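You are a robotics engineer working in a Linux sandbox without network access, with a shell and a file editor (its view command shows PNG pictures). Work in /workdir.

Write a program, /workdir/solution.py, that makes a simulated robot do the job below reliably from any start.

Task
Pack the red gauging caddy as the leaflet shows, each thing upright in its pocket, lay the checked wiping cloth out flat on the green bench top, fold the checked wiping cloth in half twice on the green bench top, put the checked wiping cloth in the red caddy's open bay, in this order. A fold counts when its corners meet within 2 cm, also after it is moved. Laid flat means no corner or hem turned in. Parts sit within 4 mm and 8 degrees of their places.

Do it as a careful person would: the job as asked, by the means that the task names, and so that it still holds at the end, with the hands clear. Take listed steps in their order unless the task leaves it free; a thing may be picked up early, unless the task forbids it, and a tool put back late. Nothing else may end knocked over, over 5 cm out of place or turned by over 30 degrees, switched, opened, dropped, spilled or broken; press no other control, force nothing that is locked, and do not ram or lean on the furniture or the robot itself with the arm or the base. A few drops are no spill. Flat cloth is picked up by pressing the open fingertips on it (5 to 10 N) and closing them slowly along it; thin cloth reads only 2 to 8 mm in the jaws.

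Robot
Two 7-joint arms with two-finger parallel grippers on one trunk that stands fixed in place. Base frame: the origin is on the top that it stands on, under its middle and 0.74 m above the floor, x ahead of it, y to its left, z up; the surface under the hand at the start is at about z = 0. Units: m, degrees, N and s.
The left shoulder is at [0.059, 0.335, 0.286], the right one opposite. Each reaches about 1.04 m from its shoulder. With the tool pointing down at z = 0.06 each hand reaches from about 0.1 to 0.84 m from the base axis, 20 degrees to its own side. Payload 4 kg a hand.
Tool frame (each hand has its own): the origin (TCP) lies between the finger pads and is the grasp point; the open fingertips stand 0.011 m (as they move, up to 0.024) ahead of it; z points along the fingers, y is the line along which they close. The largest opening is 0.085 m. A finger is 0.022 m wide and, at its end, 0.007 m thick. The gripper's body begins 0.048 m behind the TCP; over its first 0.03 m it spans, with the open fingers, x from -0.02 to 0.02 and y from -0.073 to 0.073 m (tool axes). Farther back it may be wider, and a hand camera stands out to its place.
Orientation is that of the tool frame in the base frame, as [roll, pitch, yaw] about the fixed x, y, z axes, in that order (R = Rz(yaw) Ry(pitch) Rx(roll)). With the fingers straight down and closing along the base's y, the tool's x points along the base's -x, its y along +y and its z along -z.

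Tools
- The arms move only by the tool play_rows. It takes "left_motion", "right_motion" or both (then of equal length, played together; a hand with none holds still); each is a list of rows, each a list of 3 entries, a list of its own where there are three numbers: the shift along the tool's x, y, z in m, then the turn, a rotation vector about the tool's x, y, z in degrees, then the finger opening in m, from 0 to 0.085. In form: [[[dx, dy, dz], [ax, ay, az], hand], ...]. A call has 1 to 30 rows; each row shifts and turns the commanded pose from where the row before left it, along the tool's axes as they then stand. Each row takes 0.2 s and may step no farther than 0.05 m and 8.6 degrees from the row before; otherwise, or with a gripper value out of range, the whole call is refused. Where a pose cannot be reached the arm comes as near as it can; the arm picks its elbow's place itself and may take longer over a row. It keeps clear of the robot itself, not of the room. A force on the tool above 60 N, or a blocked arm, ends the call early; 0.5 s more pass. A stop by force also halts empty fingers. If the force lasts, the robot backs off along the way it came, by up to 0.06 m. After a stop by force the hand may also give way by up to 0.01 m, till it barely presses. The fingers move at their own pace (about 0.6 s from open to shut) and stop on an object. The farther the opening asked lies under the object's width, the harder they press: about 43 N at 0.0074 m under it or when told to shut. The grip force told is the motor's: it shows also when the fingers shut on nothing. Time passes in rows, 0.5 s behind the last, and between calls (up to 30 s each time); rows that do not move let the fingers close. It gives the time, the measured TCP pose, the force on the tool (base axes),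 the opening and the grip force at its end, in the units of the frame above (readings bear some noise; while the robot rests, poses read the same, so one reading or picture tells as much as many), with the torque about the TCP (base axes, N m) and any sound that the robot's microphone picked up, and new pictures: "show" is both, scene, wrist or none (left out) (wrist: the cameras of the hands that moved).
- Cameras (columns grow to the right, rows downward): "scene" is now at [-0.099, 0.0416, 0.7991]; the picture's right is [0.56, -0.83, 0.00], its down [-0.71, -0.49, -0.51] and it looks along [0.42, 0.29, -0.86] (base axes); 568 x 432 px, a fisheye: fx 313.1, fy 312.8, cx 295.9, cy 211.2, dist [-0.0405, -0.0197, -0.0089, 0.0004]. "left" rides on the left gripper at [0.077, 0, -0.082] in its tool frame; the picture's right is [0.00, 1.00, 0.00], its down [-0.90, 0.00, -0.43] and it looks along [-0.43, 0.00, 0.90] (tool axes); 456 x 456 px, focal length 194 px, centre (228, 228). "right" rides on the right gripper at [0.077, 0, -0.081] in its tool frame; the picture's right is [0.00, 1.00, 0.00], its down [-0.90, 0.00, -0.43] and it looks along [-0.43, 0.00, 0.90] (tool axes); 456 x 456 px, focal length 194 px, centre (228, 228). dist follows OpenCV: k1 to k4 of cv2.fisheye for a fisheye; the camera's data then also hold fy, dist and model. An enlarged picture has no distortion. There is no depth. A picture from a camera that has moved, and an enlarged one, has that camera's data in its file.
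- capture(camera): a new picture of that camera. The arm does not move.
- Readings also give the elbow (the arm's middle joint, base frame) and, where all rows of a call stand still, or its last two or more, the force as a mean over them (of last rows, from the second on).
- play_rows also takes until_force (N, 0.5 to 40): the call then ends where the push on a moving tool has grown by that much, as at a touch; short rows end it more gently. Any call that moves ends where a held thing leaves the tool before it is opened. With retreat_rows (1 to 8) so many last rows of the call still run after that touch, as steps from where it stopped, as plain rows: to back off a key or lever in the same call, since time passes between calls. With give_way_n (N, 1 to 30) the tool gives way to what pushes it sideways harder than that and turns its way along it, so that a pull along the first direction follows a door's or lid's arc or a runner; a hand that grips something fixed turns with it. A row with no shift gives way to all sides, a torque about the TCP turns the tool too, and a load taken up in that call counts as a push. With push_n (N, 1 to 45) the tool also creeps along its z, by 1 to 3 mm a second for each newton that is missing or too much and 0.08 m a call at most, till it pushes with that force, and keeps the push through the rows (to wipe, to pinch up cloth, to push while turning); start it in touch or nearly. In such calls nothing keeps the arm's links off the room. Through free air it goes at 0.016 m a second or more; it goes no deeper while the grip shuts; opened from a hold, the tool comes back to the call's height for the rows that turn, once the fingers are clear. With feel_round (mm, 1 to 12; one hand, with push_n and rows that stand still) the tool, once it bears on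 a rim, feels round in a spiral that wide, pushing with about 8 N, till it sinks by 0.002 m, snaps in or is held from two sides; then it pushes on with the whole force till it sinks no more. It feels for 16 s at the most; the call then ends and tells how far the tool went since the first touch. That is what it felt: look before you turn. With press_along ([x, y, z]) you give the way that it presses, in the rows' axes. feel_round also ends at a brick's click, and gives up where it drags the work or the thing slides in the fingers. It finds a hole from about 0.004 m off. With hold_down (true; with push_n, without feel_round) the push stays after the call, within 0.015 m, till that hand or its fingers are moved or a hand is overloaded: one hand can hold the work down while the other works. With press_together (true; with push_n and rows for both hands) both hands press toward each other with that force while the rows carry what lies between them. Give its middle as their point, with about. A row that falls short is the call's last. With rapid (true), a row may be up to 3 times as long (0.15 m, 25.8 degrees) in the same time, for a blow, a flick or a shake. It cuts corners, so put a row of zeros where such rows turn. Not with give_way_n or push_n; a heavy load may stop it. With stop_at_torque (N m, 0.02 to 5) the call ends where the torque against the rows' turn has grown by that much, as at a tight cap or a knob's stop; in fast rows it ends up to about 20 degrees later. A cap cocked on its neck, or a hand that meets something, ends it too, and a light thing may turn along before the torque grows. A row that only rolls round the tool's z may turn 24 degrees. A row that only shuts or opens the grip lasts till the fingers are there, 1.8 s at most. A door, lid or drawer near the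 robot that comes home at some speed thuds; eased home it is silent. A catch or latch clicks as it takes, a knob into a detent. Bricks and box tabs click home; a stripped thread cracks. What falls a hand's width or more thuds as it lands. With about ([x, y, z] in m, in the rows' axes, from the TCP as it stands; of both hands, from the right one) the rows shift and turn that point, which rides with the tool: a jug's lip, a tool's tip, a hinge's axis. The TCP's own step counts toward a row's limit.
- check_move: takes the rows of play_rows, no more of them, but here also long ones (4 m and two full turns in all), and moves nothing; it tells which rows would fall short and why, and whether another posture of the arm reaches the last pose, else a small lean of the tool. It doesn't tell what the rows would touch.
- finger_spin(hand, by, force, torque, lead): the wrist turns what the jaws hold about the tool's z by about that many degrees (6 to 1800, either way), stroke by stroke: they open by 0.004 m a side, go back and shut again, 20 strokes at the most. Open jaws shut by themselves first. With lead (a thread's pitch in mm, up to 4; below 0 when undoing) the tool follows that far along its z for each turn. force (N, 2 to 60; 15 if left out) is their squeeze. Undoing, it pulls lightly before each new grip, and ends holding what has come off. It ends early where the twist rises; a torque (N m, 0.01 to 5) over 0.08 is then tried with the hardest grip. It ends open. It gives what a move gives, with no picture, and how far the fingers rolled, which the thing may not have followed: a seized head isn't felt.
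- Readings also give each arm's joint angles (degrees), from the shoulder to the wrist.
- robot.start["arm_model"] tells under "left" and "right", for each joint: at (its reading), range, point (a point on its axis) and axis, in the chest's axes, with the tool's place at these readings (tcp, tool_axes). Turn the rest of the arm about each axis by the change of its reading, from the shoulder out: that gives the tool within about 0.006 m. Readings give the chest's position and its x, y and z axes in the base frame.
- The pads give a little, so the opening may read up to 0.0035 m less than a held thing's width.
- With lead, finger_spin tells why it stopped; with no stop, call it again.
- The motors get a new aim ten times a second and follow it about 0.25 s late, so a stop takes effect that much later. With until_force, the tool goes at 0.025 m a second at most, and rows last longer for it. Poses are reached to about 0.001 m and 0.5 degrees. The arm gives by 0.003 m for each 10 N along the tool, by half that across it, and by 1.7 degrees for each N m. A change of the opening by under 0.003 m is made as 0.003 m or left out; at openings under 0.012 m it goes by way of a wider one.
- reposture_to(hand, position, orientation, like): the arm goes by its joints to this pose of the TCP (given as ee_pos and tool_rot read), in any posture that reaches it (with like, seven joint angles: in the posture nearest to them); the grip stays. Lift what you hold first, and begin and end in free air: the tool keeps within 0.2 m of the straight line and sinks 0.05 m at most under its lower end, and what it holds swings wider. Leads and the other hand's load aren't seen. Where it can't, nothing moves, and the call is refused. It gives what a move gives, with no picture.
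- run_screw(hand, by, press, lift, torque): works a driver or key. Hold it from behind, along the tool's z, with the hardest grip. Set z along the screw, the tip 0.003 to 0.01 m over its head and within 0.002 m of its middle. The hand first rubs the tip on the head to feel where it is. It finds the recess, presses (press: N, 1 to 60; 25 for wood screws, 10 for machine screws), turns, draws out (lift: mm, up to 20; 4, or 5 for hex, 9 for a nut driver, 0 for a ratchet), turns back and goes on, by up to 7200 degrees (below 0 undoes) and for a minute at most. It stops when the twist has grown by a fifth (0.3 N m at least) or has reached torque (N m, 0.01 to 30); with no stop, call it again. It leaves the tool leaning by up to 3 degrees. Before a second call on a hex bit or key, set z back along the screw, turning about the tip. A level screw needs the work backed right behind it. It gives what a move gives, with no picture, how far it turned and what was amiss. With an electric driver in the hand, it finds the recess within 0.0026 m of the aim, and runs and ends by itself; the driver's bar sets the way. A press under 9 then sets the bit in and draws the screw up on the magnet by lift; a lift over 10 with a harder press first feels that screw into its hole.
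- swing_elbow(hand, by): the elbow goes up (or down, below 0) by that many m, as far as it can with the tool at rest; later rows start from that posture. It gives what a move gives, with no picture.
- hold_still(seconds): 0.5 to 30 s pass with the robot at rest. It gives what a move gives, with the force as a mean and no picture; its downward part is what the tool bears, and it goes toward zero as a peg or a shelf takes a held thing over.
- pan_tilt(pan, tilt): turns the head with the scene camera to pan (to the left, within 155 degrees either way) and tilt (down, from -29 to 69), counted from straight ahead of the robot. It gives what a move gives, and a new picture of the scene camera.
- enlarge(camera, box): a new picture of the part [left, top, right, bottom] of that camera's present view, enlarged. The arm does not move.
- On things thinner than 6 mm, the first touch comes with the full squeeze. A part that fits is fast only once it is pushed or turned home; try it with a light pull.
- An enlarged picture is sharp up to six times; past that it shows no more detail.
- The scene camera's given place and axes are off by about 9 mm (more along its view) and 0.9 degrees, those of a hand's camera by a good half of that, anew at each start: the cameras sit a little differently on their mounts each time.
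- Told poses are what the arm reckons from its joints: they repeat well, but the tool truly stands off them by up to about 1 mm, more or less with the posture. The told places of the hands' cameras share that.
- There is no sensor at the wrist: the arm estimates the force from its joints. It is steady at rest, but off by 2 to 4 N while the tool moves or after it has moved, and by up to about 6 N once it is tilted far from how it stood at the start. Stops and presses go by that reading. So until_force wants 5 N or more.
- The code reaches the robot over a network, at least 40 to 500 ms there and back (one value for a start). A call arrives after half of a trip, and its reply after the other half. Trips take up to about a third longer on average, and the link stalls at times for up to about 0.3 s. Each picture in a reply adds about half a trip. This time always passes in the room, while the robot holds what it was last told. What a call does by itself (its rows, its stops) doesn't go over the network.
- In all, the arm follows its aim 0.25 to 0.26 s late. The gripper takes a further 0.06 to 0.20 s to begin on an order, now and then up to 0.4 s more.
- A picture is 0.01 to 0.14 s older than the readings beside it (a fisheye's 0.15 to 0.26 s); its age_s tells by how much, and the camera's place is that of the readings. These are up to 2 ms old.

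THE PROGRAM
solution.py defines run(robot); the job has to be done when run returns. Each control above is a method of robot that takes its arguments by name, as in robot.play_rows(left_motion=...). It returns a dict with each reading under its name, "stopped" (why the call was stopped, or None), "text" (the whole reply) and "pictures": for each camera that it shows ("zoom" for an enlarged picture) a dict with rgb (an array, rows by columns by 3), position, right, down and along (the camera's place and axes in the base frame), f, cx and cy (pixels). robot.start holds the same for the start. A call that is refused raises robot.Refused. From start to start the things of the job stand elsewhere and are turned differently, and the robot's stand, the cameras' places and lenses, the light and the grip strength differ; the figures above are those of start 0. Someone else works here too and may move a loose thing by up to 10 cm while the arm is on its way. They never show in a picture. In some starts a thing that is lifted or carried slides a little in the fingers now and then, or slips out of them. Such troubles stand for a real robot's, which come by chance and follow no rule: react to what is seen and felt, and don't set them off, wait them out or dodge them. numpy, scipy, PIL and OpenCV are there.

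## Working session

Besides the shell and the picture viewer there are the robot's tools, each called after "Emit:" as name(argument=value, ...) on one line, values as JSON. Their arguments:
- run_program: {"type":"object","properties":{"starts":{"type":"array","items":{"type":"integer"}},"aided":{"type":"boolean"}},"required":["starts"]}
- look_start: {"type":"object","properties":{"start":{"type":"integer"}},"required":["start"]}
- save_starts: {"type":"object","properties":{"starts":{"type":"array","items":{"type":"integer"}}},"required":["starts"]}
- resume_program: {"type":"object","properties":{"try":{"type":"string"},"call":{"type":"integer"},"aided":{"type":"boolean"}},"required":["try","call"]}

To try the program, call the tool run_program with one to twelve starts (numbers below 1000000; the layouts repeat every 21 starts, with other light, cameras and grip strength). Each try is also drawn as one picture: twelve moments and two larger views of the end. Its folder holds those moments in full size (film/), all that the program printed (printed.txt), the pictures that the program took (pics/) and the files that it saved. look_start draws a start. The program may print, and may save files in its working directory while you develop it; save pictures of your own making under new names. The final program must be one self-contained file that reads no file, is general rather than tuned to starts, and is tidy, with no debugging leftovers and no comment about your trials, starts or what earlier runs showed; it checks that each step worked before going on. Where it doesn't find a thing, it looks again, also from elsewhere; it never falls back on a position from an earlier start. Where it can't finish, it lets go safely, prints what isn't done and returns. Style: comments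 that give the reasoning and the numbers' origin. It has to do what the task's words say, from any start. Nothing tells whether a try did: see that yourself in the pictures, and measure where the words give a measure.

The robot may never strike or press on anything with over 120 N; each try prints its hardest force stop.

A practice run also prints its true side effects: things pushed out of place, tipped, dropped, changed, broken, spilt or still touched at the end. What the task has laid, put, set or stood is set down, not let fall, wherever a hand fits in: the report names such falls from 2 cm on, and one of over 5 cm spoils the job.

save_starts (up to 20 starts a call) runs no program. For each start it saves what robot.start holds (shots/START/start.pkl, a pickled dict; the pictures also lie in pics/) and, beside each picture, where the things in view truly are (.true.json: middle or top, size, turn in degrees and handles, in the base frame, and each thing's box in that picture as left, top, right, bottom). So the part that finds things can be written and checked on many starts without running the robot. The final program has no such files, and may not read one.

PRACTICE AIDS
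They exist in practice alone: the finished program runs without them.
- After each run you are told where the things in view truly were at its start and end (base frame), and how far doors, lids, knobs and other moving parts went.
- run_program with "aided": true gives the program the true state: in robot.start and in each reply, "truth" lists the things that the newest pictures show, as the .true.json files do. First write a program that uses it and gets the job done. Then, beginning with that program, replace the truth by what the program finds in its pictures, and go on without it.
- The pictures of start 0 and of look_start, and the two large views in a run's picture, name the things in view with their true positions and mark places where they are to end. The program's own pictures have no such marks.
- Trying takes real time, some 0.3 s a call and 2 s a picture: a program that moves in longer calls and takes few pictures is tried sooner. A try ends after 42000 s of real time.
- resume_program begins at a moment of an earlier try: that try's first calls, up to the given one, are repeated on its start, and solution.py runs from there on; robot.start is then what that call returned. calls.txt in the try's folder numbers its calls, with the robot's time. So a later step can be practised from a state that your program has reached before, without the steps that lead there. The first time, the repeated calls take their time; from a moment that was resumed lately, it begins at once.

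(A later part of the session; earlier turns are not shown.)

View /tmp/a.png

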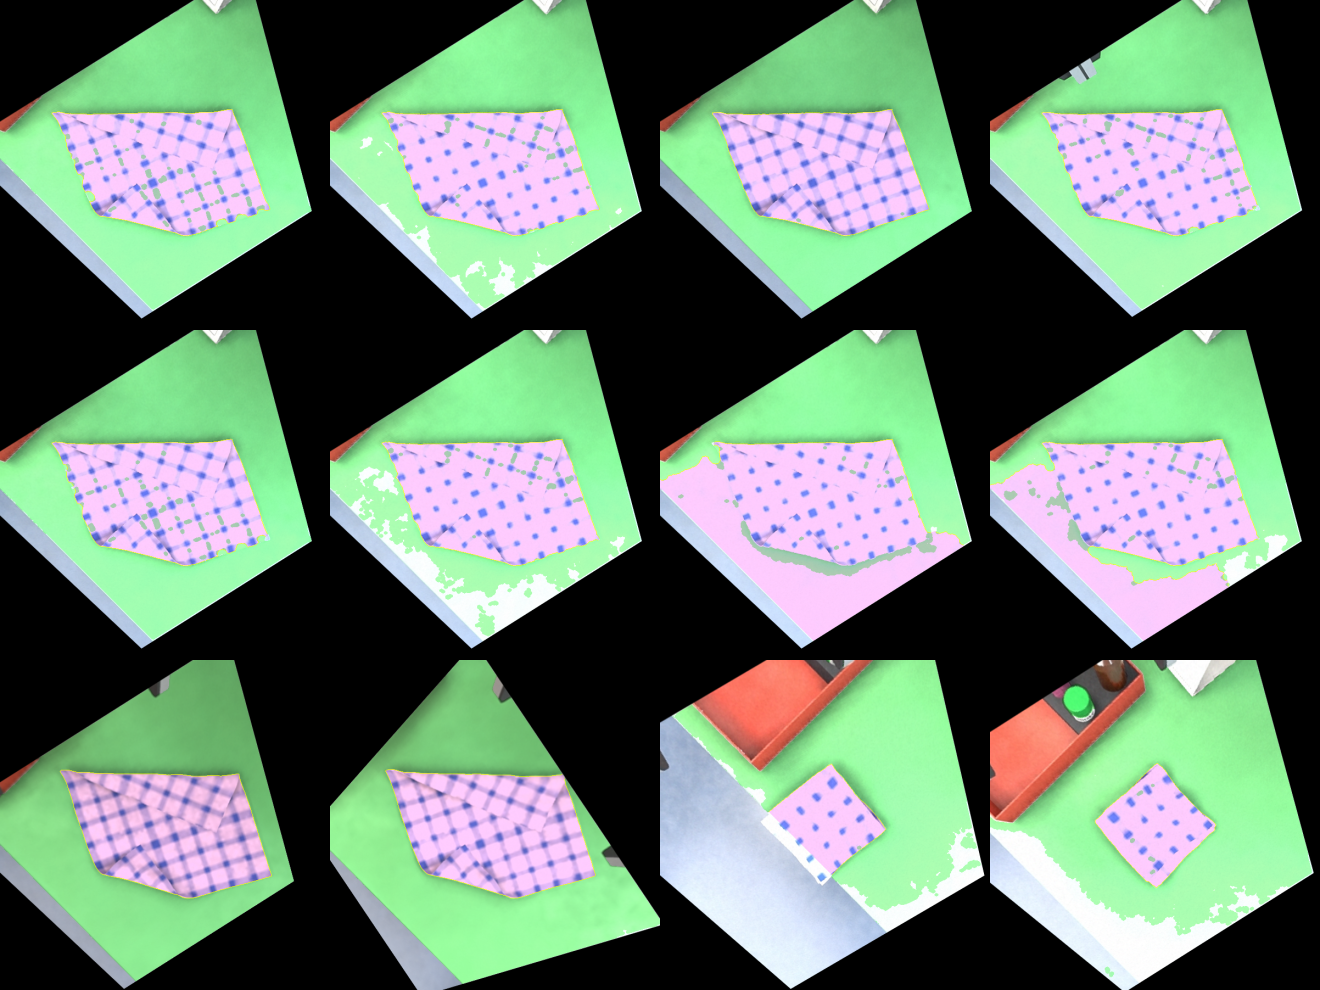

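```bash
cd /workdir && ls && wc -l src/*.py && cat mk2.py
```

```text
cl.sh
col.py
cv.py
dev.py
devc.py
e1.py
e10.py
e11.py
e12.py
e13.py
e14.py
e15.py
e16.py
e17.py
e18.py
e19.py
e2.py
e3.py
e4.py
e5.py
e6.py
e7.py
e8.py
e9.py
fake.py
fake2.py
ik.py
kin.py
lg.sh
lib0.py
lib1.py
lib2.py
lib3.py
lib4.py
lib5.py
lib6.py
meas.py
mk.py
mk2.py
mm.py
mn.py
mont.py
off.py
pf.py
pics
pl.sh
plan.py
prof.py
runs
shots
solution.py
spyl.py
src
src_029
src_030
start0
t1.py
t10.py
t11.py
t12.py
t13.py
t14.py
t15.py
t16.py
t17.py
t18.py
t19.py
t2.py
t20.py
t3.py
t4.py
t5.py
t6.py
t7.py
t8.py
t9.py
vt.py
x1.py
x2.py
   325 src/p0.py
   162 src/p1.py
   395 src/p2.py
   785 src/p3.py
   155 src/p4.py
   161 src/p5.py
   241 src/p6.py
    17 src/p9.py
  2241 total
# mk2.py [exp.py] -> solution.py = src/p*.py (+ dev.py + exp)
import sys,glob
s=''.join(open(f).read() for f in sorted(glob.glob('/workdir/src/p*.py')))
if len(sys.argv)>1: s+=open('/workdir/dev.py').read()+''.join(open(f).read() for f in sys.argv[1:])
open('/workdir/solution.py','w').write(s); compile(s,'solution.py','exec')
```

```bash
cd /workdir && cat src/p0*.py src/p1*.py
```

```text
"""Pack the gauging caddy, then spread, fold and stow the wiping cloth.

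Lengths are in metres and angles in degrees, in the robot's base frame unless
said otherwise. Every place is found in the pictures; only the sizes of the
things and of the robot are built in.
"""
import itertools
from dataclasses import dataclass

import cv2
import numpy as np
from scipy import ndimage
from scipy.optimize import least_squares
from scipy.spatial.transform import Rotation


class GiveUp(Exception):
    """A step has failed and cannot be put right."""


# ---------------------------------------------------------------- geometry

UP = np.array([0.0, 0.0, 1.0])
NO_LEAN = np.zeros(3)
HANDS = ("left", "right")
OTHER = {"left": "right", "right": "left"}
SHOULDER = {"left": np.array([0.059, 0.335, 0.286]),
            "right": np.array([0.059, -0.335, 0.286])}
# From the arm model: the wrist lies 0.31 behind the TCP, and the elbow's range
# keeps it 0.245 to 0.729 from the shoulder. Both ends are given a margin.
WRIST_TO_TCP = 0.31
WRIST_RANGE = (0.258, 0.703)
OPEN = 0.085


def length(v):
    return float(np.linalg.norm(v))


def unit(v):
    return np.asarray(v, float) / length(v)


def flat(v):
    """The point or vector, or several, with the height taken away."""
    return np.asarray(v, float)[..., :2] @ np.eye(2, 3)


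def bearing(v):
    return float(np.degrees(np.arctan2(v[1], v[0])))


def towards(angle):
    """The level unit vector with that bearing."""
    return np.array([np.cos(np.radians(angle)), np.sin(np.radians(angle)), 0.0 * angle])


def wrap(angle):
    return (angle + 180) % 360 - 180


def left_of(v):
    return np.array([-v[1], v[0], 0.0])


def yawed(angle):
    """The rotation matrix about the upright axis."""
    return np.array([towards(angle), towards(angle + 90), UP]).T


def tilted(lean):
    """The rotation that tips the upright axis along `lean`, by its length."""
    return Rotation.from_rotvec(left_of(lean), degrees=True).as_matrix()


def attitude(heading, lean=NO_LEAN):
    """The tool's rotation: fingers down, its camera on the side away from
    `heading`, and then its body tipped along the level vector `lean`."""
    return tilted(lean) @ yawed(heading) @ np.diag([-1.0, 1.0, -1.0])


def heading_and_lean(rot):
    """The inverse of attitude()."""
    body = -rot[:, 2]
    spread = length(body[:2])
    lean = flat(body) / max(spread, 1e-9) * np.degrees(np.arctan2(spread, body[2]))
    return bearing(-(tilted(-lean) @ rot)[:, 0]), lean


def wrist_turn(hand, point, heading):
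    """How far the last joint stands from its stop, 0 to 360. It cannot pass
    the heading that points straight away from the arm's own base."""
    return (heading - bearing(point - SHOULDER[hand])) % 360


def wrist_distance(hand, point, rot):
    return length(point - rot[:, 2] * WRIST_TO_TCP - SHOULDER[hand])


def in_reach(hand, point, rot):
    return WRIST_RANGE[0] <= wrist_distance(hand, point, rot) <= WRIST_RANGE[1]


def lean_to_reach(hand, point):
    """The least lean, to or from the arm's base, that brings a TCP in reach."""
    outward = unit(flat(point - SHOULDER[hand]))
    for angle in sorted(range(-60, 45), key=abs):
        rot = attitude(0, outward * angle)
        if in_reach(hand, point, rot):
            return outward * angle
    return NO_LEAN


def fingertip(opening):
    """How far the fingertips stand ahead of the TCP. They swing on links of
    0.057, from 0.011 when open to 0.024 when shut."""
    return 0.024 - 0.057 * (0.995 - np.sqrt(1 - (opening / 0.114 - 0.1) ** 2))


@dataclass
class Place:
    """Where something stands: its foot's middle and its turn."""
    at: np.ndarray
    yaw: float = 0.0

    def world(self, points):
        return np.asarray(points) @ yawed(self.yaw).T + self.at

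    def local(self, points):
        return (np.asarray(points) - self.at) @ yawed(self.yaw)

    def moved(self, change):
        """This place shifted by change[:2] and turned by change[2], if given."""
        return Place(self.at + flat(change), self.yaw + sum(change[2:]))


# ---------------------------------------------------------------- pictures

class Picture:
    """A picture with its camera's place, corrected by the mount's error: a
    shift and a rotation vector (radians) in the axes of `carrier`."""

    def __init__(self, data, carrier, error):
        self.data = data
        self.rgb = data["rgb"].astype(np.float32)
        self.clipped = (self.rgb.min(-1) > 249).mean()
        self.carrier = carrier
        self.correct(error)

    def correct(self, error):
        data = self.data
        twist = Rotation.from_rotvec(self.carrier @ error[3:]).as_matrix()
        self.eye = np.array(data["position"]) + self.carrier @ error[:3]
        self.axes = np.array([data["right"], data["down"], data["along"]]) @ twist.T

    def pixel(self, points):
        """Column and row of points; whole numbers are the pixels' middles."""
        data = self.data
        seen = (points - self.eye) @ self.axes.T
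        if data.get("model") == "fisheye":
            radius = np.maximum(np.hypot(seen[..., 0], seen[..., 1]), 1e-9)
            angle = np.arctan2(radius, seen[..., 2])
            bend = 1 + sum(k * angle ** (2 * i + 2) for i, k in enumerate(data["dist"]))
            # Beyond 1.1 rad the lens formula folds back into the picture.
            scale = np.where(angle < 1.1, angle * bend / radius, 1e6)
        else:
            scale = 1 / np.maximum(seen[..., 2], 1e-6)
        focal = [data["f"], data.get("fy", data["f"])]
        return seen[..., :2] * scale[..., None] * focal + [data["cx"] - 0.5, data["cy"] - 0.5]

    def on_level(self, pixels, height):
        """Where the rays of pixels meet a level (for pictures without distortion)."""
        data = self.data
        slope = (pixels + 0.5 - [data["cx"], data["cy"]]) / data["f"]
        rays = slope @ self.axes[:2] + self.axes[2]
        return self.eye + rays * ((height - self.eye[2]) / rays[..., 2])[..., None]


def tones(rgb):
    """Lightness, warmth and greenness, as logarithms: exposure and colour cast
    then only add a constant to each."""
    red, green, blue = np.moveaxis(np.log(rgb + 4), -1, 0)
    return np.stack([green, (red - blue) / 2, green - (red + blue) / 2], -1)


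BENCH_WARM, BENCH_GREEN = -0.03, 0.14  # the bench top's tones next to white paper


class TopView:
    """A picture redrawn on a level plane, as a map with square cells. Taller
    things appear as the shadows that a lamp at the camera would cast."""

    def __init__(self, picture, centre, half, cell, height=0.0):
        self.eye, self.cell, self.height = picture.eye, cell, height
        self.origin = flat(centre) - [half, half, -height]
        size = int(2 * half / cell) + 1
        self.grid = self.points(np.dstack(np.meshgrid(np.arange(size), np.arange(size))))
        source = picture.pixel(self.grid).astype(np.float32)
        limit = np.array(picture.rgb.shape[1::-1]) - 1
        self.seen = ((source >= 0) & (source <= limit)).all(-1)
        self.rgb = cv2.remap(picture.rgb, np.clip(source, -9, 9999), None, cv2.INTER_LINEAR)
        # The bench top serves as the grey card for exposure and colour cast.
        raw = tones(cv2.GaussianBlur(self.rgb, (0, 0), 0.8))
        sample = tones(cv2.blur(picture.rgb, (5, 5))[::4, ::4]).reshape(-1, 3)
        bench = ((sample[:, 0] > 4.0) & (abs(sample[:, 1] - BENCH_WARM) < 0.14)
                 & (abs(sample[:, 2] - 0.16) < 0.08))
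        card = np.median(sample[bench], 0) if bench.sum() > 50 else [4.9, BENCH_WARM, BENCH_GREEN]
        self.light, self.warm, self.green = np.moveaxis(raw - card + [0, BENCH_WARM, BENCH_GREEN], -1, 0)

    def points(self, cells):
        cells = np.asarray(cells, float)
        return self.origin + self.cell * np.concatenate([cells, cells[..., :1] * 0], -1)

    def cells(self, points):
        """The cells that hide, or are hidden by, points at any height."""
        rays = points - self.eye
        stretch = (self.height - self.eye[2]) / np.minimum(rays[..., 2:], -1e-3)
        return (self.eye + rays * stretch - self.origin)[..., :2] / self.cell

    def read(self, layer, points, outside=0.0):
        cells = self.cells(points)
        return ndimage.map_coordinates(np.asarray(layer, np.float32), [cells[..., 1], cells[..., 0]],
                                       order=1, cval=outside)

    def coloured(self, hue, span, strength):
        """Cells whose hue (0 orange, 90 green, 180 blue) is that, and strong enough."""
        off = wrap(np.degrees(np.arctan2(self.green, self.warm)) - hue)
        return self.seen & (abs(off) < span) & (np.hypot(self.green, self.warm) > strength)

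    def bench(self):
        return (self.seen & (abs(self.green - BENCH_GREEN) < 0.075) & (abs(self.warm - BENCH_WARM) < 0.1)
                & (self.light > -0.9))

    def disc(self, diameter):
        size = 2 * max(1, round(diameter / self.cell / 2)) + 1
        return cv2.getStructuringElement(cv2.MORPH_ELLIPSE, (size, size))

    def opened(self, mask, diameter):
        """The mask without its parts narrower than that."""
        return cv2.morphologyEx(mask.astype(np.uint8), cv2.MORPH_OPEN, self.disc(diameter)) > 0

    def closed(self, mask, diameter):
        """The mask with its gaps narrower than that filled."""
        return cv2.morphologyEx(mask.astype(np.uint8), cv2.MORPH_CLOSE, self.disc(diameter)) > 0

    def grown(self, mask, diameter):
        return cv2.dilate(mask.astype(np.uint8), self.disc(diameter)) > 0

    def silhouette(self, points):
        """The mask of the cells that a convex body covers."""
        mask = np.zeros(self.seen.shape, np.uint8)
        corners = np.clip(hull(self.cells(points)), -30000, 30000)
        return cv2.fillConvexPoly(mask, np.round(corners).astype(np.int32), 1) > 0

    def blobs(self, mask, least_area):
        """The outlines of a mask's connected parts, as cells, largest first."""
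        found, _ = cv2.findContours(mask.astype(np.uint8), cv2.RETR_EXTERNAL, cv2.CHAIN_APPROX_SIMPLE)
        found = [c[:, 0].astype(np.float32) for c in found
                 if cv2.contourArea(c) * self.cell ** 2 > least_area]
        return sorted(found, key=cv2.contourArea, reverse=True)


def hull(cells):
    return cv2.convexHull(np.asarray(cells, np.float32))[:, 0]


def overlap(one, other):
    """The shared area of two convex outlines over the area that either covers."""
    shared, _ = cv2.intersectConvexConvex(one, other)
    return shared / max(cv2.contourArea(one) + cv2.contourArea(other) - shared, 1e-9)


COMPASS = np.array([towards(a)[:2] for a in range(0, 360, 10)]).T


def fit_outline(view, blob, points, start, turns, tolerance):
    """Shift (and turn) a convex body until its silhouette reaches as far as the
    blob in every direction. Directions that are off by more than the tolerance
    count little, so a part may be hidden. Gives the place and the overlap."""
    reach = (blob @ COMPASS).max(0) + 0.5

    def outline(change):
        return view.cells(start.moved(change).world(points))

    def misfit(change):
        return ((outline(change) @ COMPASS).max(0) - reach) * view.cell

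    steps = np.array([0.0002, 0.0002, 0.2][:2 + turns])
    change = np.zeros(len(steps))
    for softness in (8, 4, 2, 1, 1, 1):
        error = misfit(change)
        slopes = np.array([misfit(change + step) - error for step in np.diag(steps)]).T
        weight = 1 / np.hypot(1, error / (tolerance * softness))
        change = change - steps * np.linalg.lstsq(slopes * weight[:, None], error * weight, rcond=1e-3)[0]
    return start.moved(change), overlap(hull(outline(change)), hull(blob))


def climb(score, place, step, least):
    """The nearest best place, by steps that halve whenever none of them helps."""
    best = score(place)
    while step >= least:
        tries = [place.moved(np.multiply(way, [step, step, step * 400]))
                 for way in itertools.product((-1, 0, 1), repeat=3) if any(way)]
        scores = [score(other) for other in tries]
        if max(scores) > best:
            best, place = max(scores), tries[int(np.argmax(scores))]
        else:
            step /= 2
    return place, best


def fit_marks(view, marks, starts):
    """The place where a thing's marks (pairs of a mask and of points that should
    lie in it) fit best, and the share that do. Blurred masks draw it near first."""
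    fits = [(place, 0.0) for place in starts]
    for blur, keep in ((0.015, 6), (0.007, 3), (0.003, 1)):
        layers = [(cv2.GaussianBlur(mask.astype(np.float32), (0, 0), blur / view.cell), points)
                  for mask, points in marks]

        def score(place):
            return np.mean([view.read(layer, place.world(points)).mean() for layer, points in layers])

        places = sorted((place for place, _ in fits), key=score, reverse=True)[:keep]
        fits = [climb(score, place, blur, blur / 4) for place in places]
    return fits[0] if fits else (None, 0.0)


# ---------------------------------------------------------------- moving and looking

# The robot stops with these words also when cloth that clung to an open finger drops off.
LEFT_THE_TOOL = "left the tool"


def turning(begin, change, count):
    """The tool's rotation before each of `count` even steps of its heading and
    lean, and each step as a rotation vector in the tool's own axes."""
    rots = np.array([attitude(state[0], state[1:]) for state in np.linspace(begin, begin + change, count + 1)])
    return rots[:-1], Rotation.from_matrix(np.swapaxes(rots[:-1], 1, 2) @ rots[1:]).as_rotvec(degrees=True)


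class Rig:
    """The robot, driven by poses in the base frame. A way is a list of stations:
    the TCP's place, the tool's rotation and the opening (None: as before)."""

    def __init__(self, robot):
        self.robot = robot
        self.last = robot.start
        self.asked = {hand: OPEN for hand in HANDS}
        self.mount = {camera: np.zeros(6) for camera in HANDS + ("scene",)}
        self.metered = set()

    def pose(self, hand):
        rot = Rotation.from_euler("xyz", self.last[hand + "_tool_rot"], degrees=True)
        return np.array(self.last[hand + "_ee_pos"]), rot.as_matrix()

    def is_at(self, hand, point, within):
        return length(self.pose(hand)[0] - point) < within

    def is_turned(self, hand, rot):
        return Rotation.from_matrix(self.pose(hand)[1].T @ rot).magnitude() < np.radians(4)

    def width(self, hand):
        return self.last[hand + "_grip_width"]

    def rows(self, ways, step, turn):
        """Rows for one or both hands along their ways, in step with each other.
        The tool turns the way round that keeps the last joint off its stop."""
        rows = {hand: [] for hand in ways}
        now = {hand: (*self.pose(hand), self.asked[hand]) for hand in ways}
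        for stations in zip(*ways.values()):
            legs, count = {}, 1
            for hand, (goal, rot, opening) in zip(ways, stations):
                point, before, was = now[hand]
                now[hand] = (goal, before if rot is None else rot, was if opening is None else opening)
                (heading, lean), (new_heading, new_lean) = map(heading_and_lean, (before, now[hand][1]))
                swing = (wrist_turn(hand, goal, new_heading) - wrist_turn(hand, point, heading)
                         + wrap(bearing(goal - SHOULDER[hand]) - bearing(point - SHOULDER[hand])))
                legs[hand] = (goal - point, np.array([heading, *lean]), np.array([swing, *(new_lean - lean)]))
                # Turning and leaning add up unevenly, so the fastest quarter counts.
                angle = 4.12 * np.linalg.norm(turning(*legs[hand][1:], 4)[1], axis=1).max()
                count = max(count, int(np.ceil(max(length(goal - point) / step, angle / turn))))
            for hand, (shift, begin, change) in legs.items():
                rows[hand] += [[(rot.T @ shift / count).tolist(), twist.tolist(), float(now[hand][2])]
                               for rot, twist in zip(*turning(begin, change, count))]
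        return rows

    def play(self, rows, **options):
        """Play rows, 30 to a call. Gives the reason for an early stop, or None."""
        for first in range(0, len(next(iter(rows.values()))), 30):
            part = {hand + "_motion": rows[hand][first:first + 30] for hand in rows}
            self.last = self.robot.play_rows(**part, **options)
            for hand in rows:
                self.asked[hand] = part[hand + "_motion"][-1][2]
            if self.last["stopped"]:
                return self.last["stopped"]
        return None

    def move(self, hand, way, step=0.045, turn=8.3, **options):
        """A row may step 0.05 and turn 8.6 degrees; the defaults stay just under."""
        return self.play(self.rows({hand: way}, step, turn), **options)

    def jaws(self, hand, openings, **options):
        """Stand still and go through these openings, one to a row."""
        return self.play({hand: [[[0, 0, 0], [0, 0, 0], float(w)] for w in openings]}, **options)

    def rise(self, hand, height, opening=None):
        """Go straight up to that height, unless the TCP is higher already."""
        point = self.pose(hand)[0]
        way = [(flat(point) + UP * max(height, point[2]), None, opening)]
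        if LEFT_THE_TOOL in (self.move(hand, way) or ""):
            self.move(hand, way)

    def joints(self, hand):
        return np.array(self.last[hand + "_joint angles"])

    def is_twisted(self, hand):
        """Rows let the elbow drift to one side, until a joint meets its stop."""
        return abs(self.joints(hand)[2]) > 40

    def pose_at(self, hand, joints):
        """The tool's pose at these joint angles, by the arm's model."""
        model = self.robot.start["arm_model"][hand]
        point, rot = np.array(model["tcp"]), np.array(model["tool_axes"]).T
        for axis, on, at, angle in list(zip(model["axis"], model["point"], model["at"], joints))[::-1]:
            turn = Rotation.from_rotvec(unit(axis) * (angle - at), degrees=True).as_matrix()
            point, rot = on + turn @ (point - on), turn @ rot
        return point + self.robot.start["chest position"], rot

    def untwist(self, hand, point, rot):
        """Go by the joints to a pose in free air, with the elbow straight over the
        line from shoulder to wrist. The two arms count their turns opposite ways.
        Where the robot refuses so wide a swing, it is made in parts."""
        sign = 1 if hand == "right" else -1
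        swing = bearing(point - rot[:, 2] * WRIST_TO_TCP - SHOULDER[hand])
        roll = wrist_turn(hand, point, heading_and_lean(rot)[0]) - 180
        like = np.array([sign * swing, 20, 0, 70, 0, 90 - length(heading_and_lean(rot)[1]) * 0.7, sign * roll])
        for parts in (1, 3, 5):
            between = np.linspace(self.joints(hand), like, parts + 1)[1:]
            try:
                for joints, (at, turned) in zip(between, [self.pose_at(hand, q) for q in between[:-1]] + [(point, rot)]):
                    self.last = self.robot.reposture_to(
                        hand=hand, position=at.tolist(), like=joints.tolist(),
                        orientation=Rotation.from_matrix(turned).as_euler("xyz", degrees=True).tolist())
                return
            except self.robot.Refused:
                continue

    def can_follow(self, hand, way):
        rows = self.rows({hand: way}, 1.0, 60)[hand]
        try:
            reply = self.robot.check_move(**{hand + "_motion": rows})
        except self.robot.Refused:
            return False
        return not reply.get(hand + " hand would fall short")

    def picture(self, camera, data):
        axes = np.array([data["right"], data["down"], data["along"]]).T
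        return Picture(data, axes if camera == "scene" else self.pose(camera)[1], self.mount[camera])

    def look(self, camera):
        return self.picture(camera, self.robot.capture(camera=camera)["pictures"][camera])

    def enlarge(self, camera, wide, middle, half):
        size = np.array(wide.rgb.shape[1::-1])
        half = int(np.clip(half, 40, size.min() // 2))
        x, y = np.clip(middle, half, size - half).astype(int).tolist()
        reply = self.robot.enlarge(camera=camera, box=[x - half, y - half, x + half, y + half])
        return self.picture(camera, reply["pictures"]["zoom"])

    def meter(self, camera, wide):
        """A camera's enlargements keep the exposure of their first three. In strong
        light these show the brightest patch, or the bench would later clip to white."""
        self.metered.add(camera)
        brightness = cv2.blur(wide.rgb[..., 1], (81, 81))
        for _ in range(3 * (brightness.max() > 170)):
            self.enlarge(camera, wide, np.unravel_index(brightness.argmax(), brightness.shape)[::-1], 40)

    def look_closely(self, camera, wide, points):
        """An enlarged picture of the part of `wide` that shows these points. The
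        exposure flickers by a tenth, so a much clipped one is taken again."""
        if camera not in self.metered:
            self.meter(camera, wide)
        pixels, pictures = wide.pixel(points), []
        while len(pictures) < 4 and all(picture.clipped > 0.15 for picture in pictures):
            pictures.append(self.enlarge(camera, wide, (pixels.min(0) + pixels.max(0)) / 2,
                                         np.ptp(pixels, axis=0).max() / 2 + 6))
        return min(pictures, key=lambda picture: picture.clipped)
```

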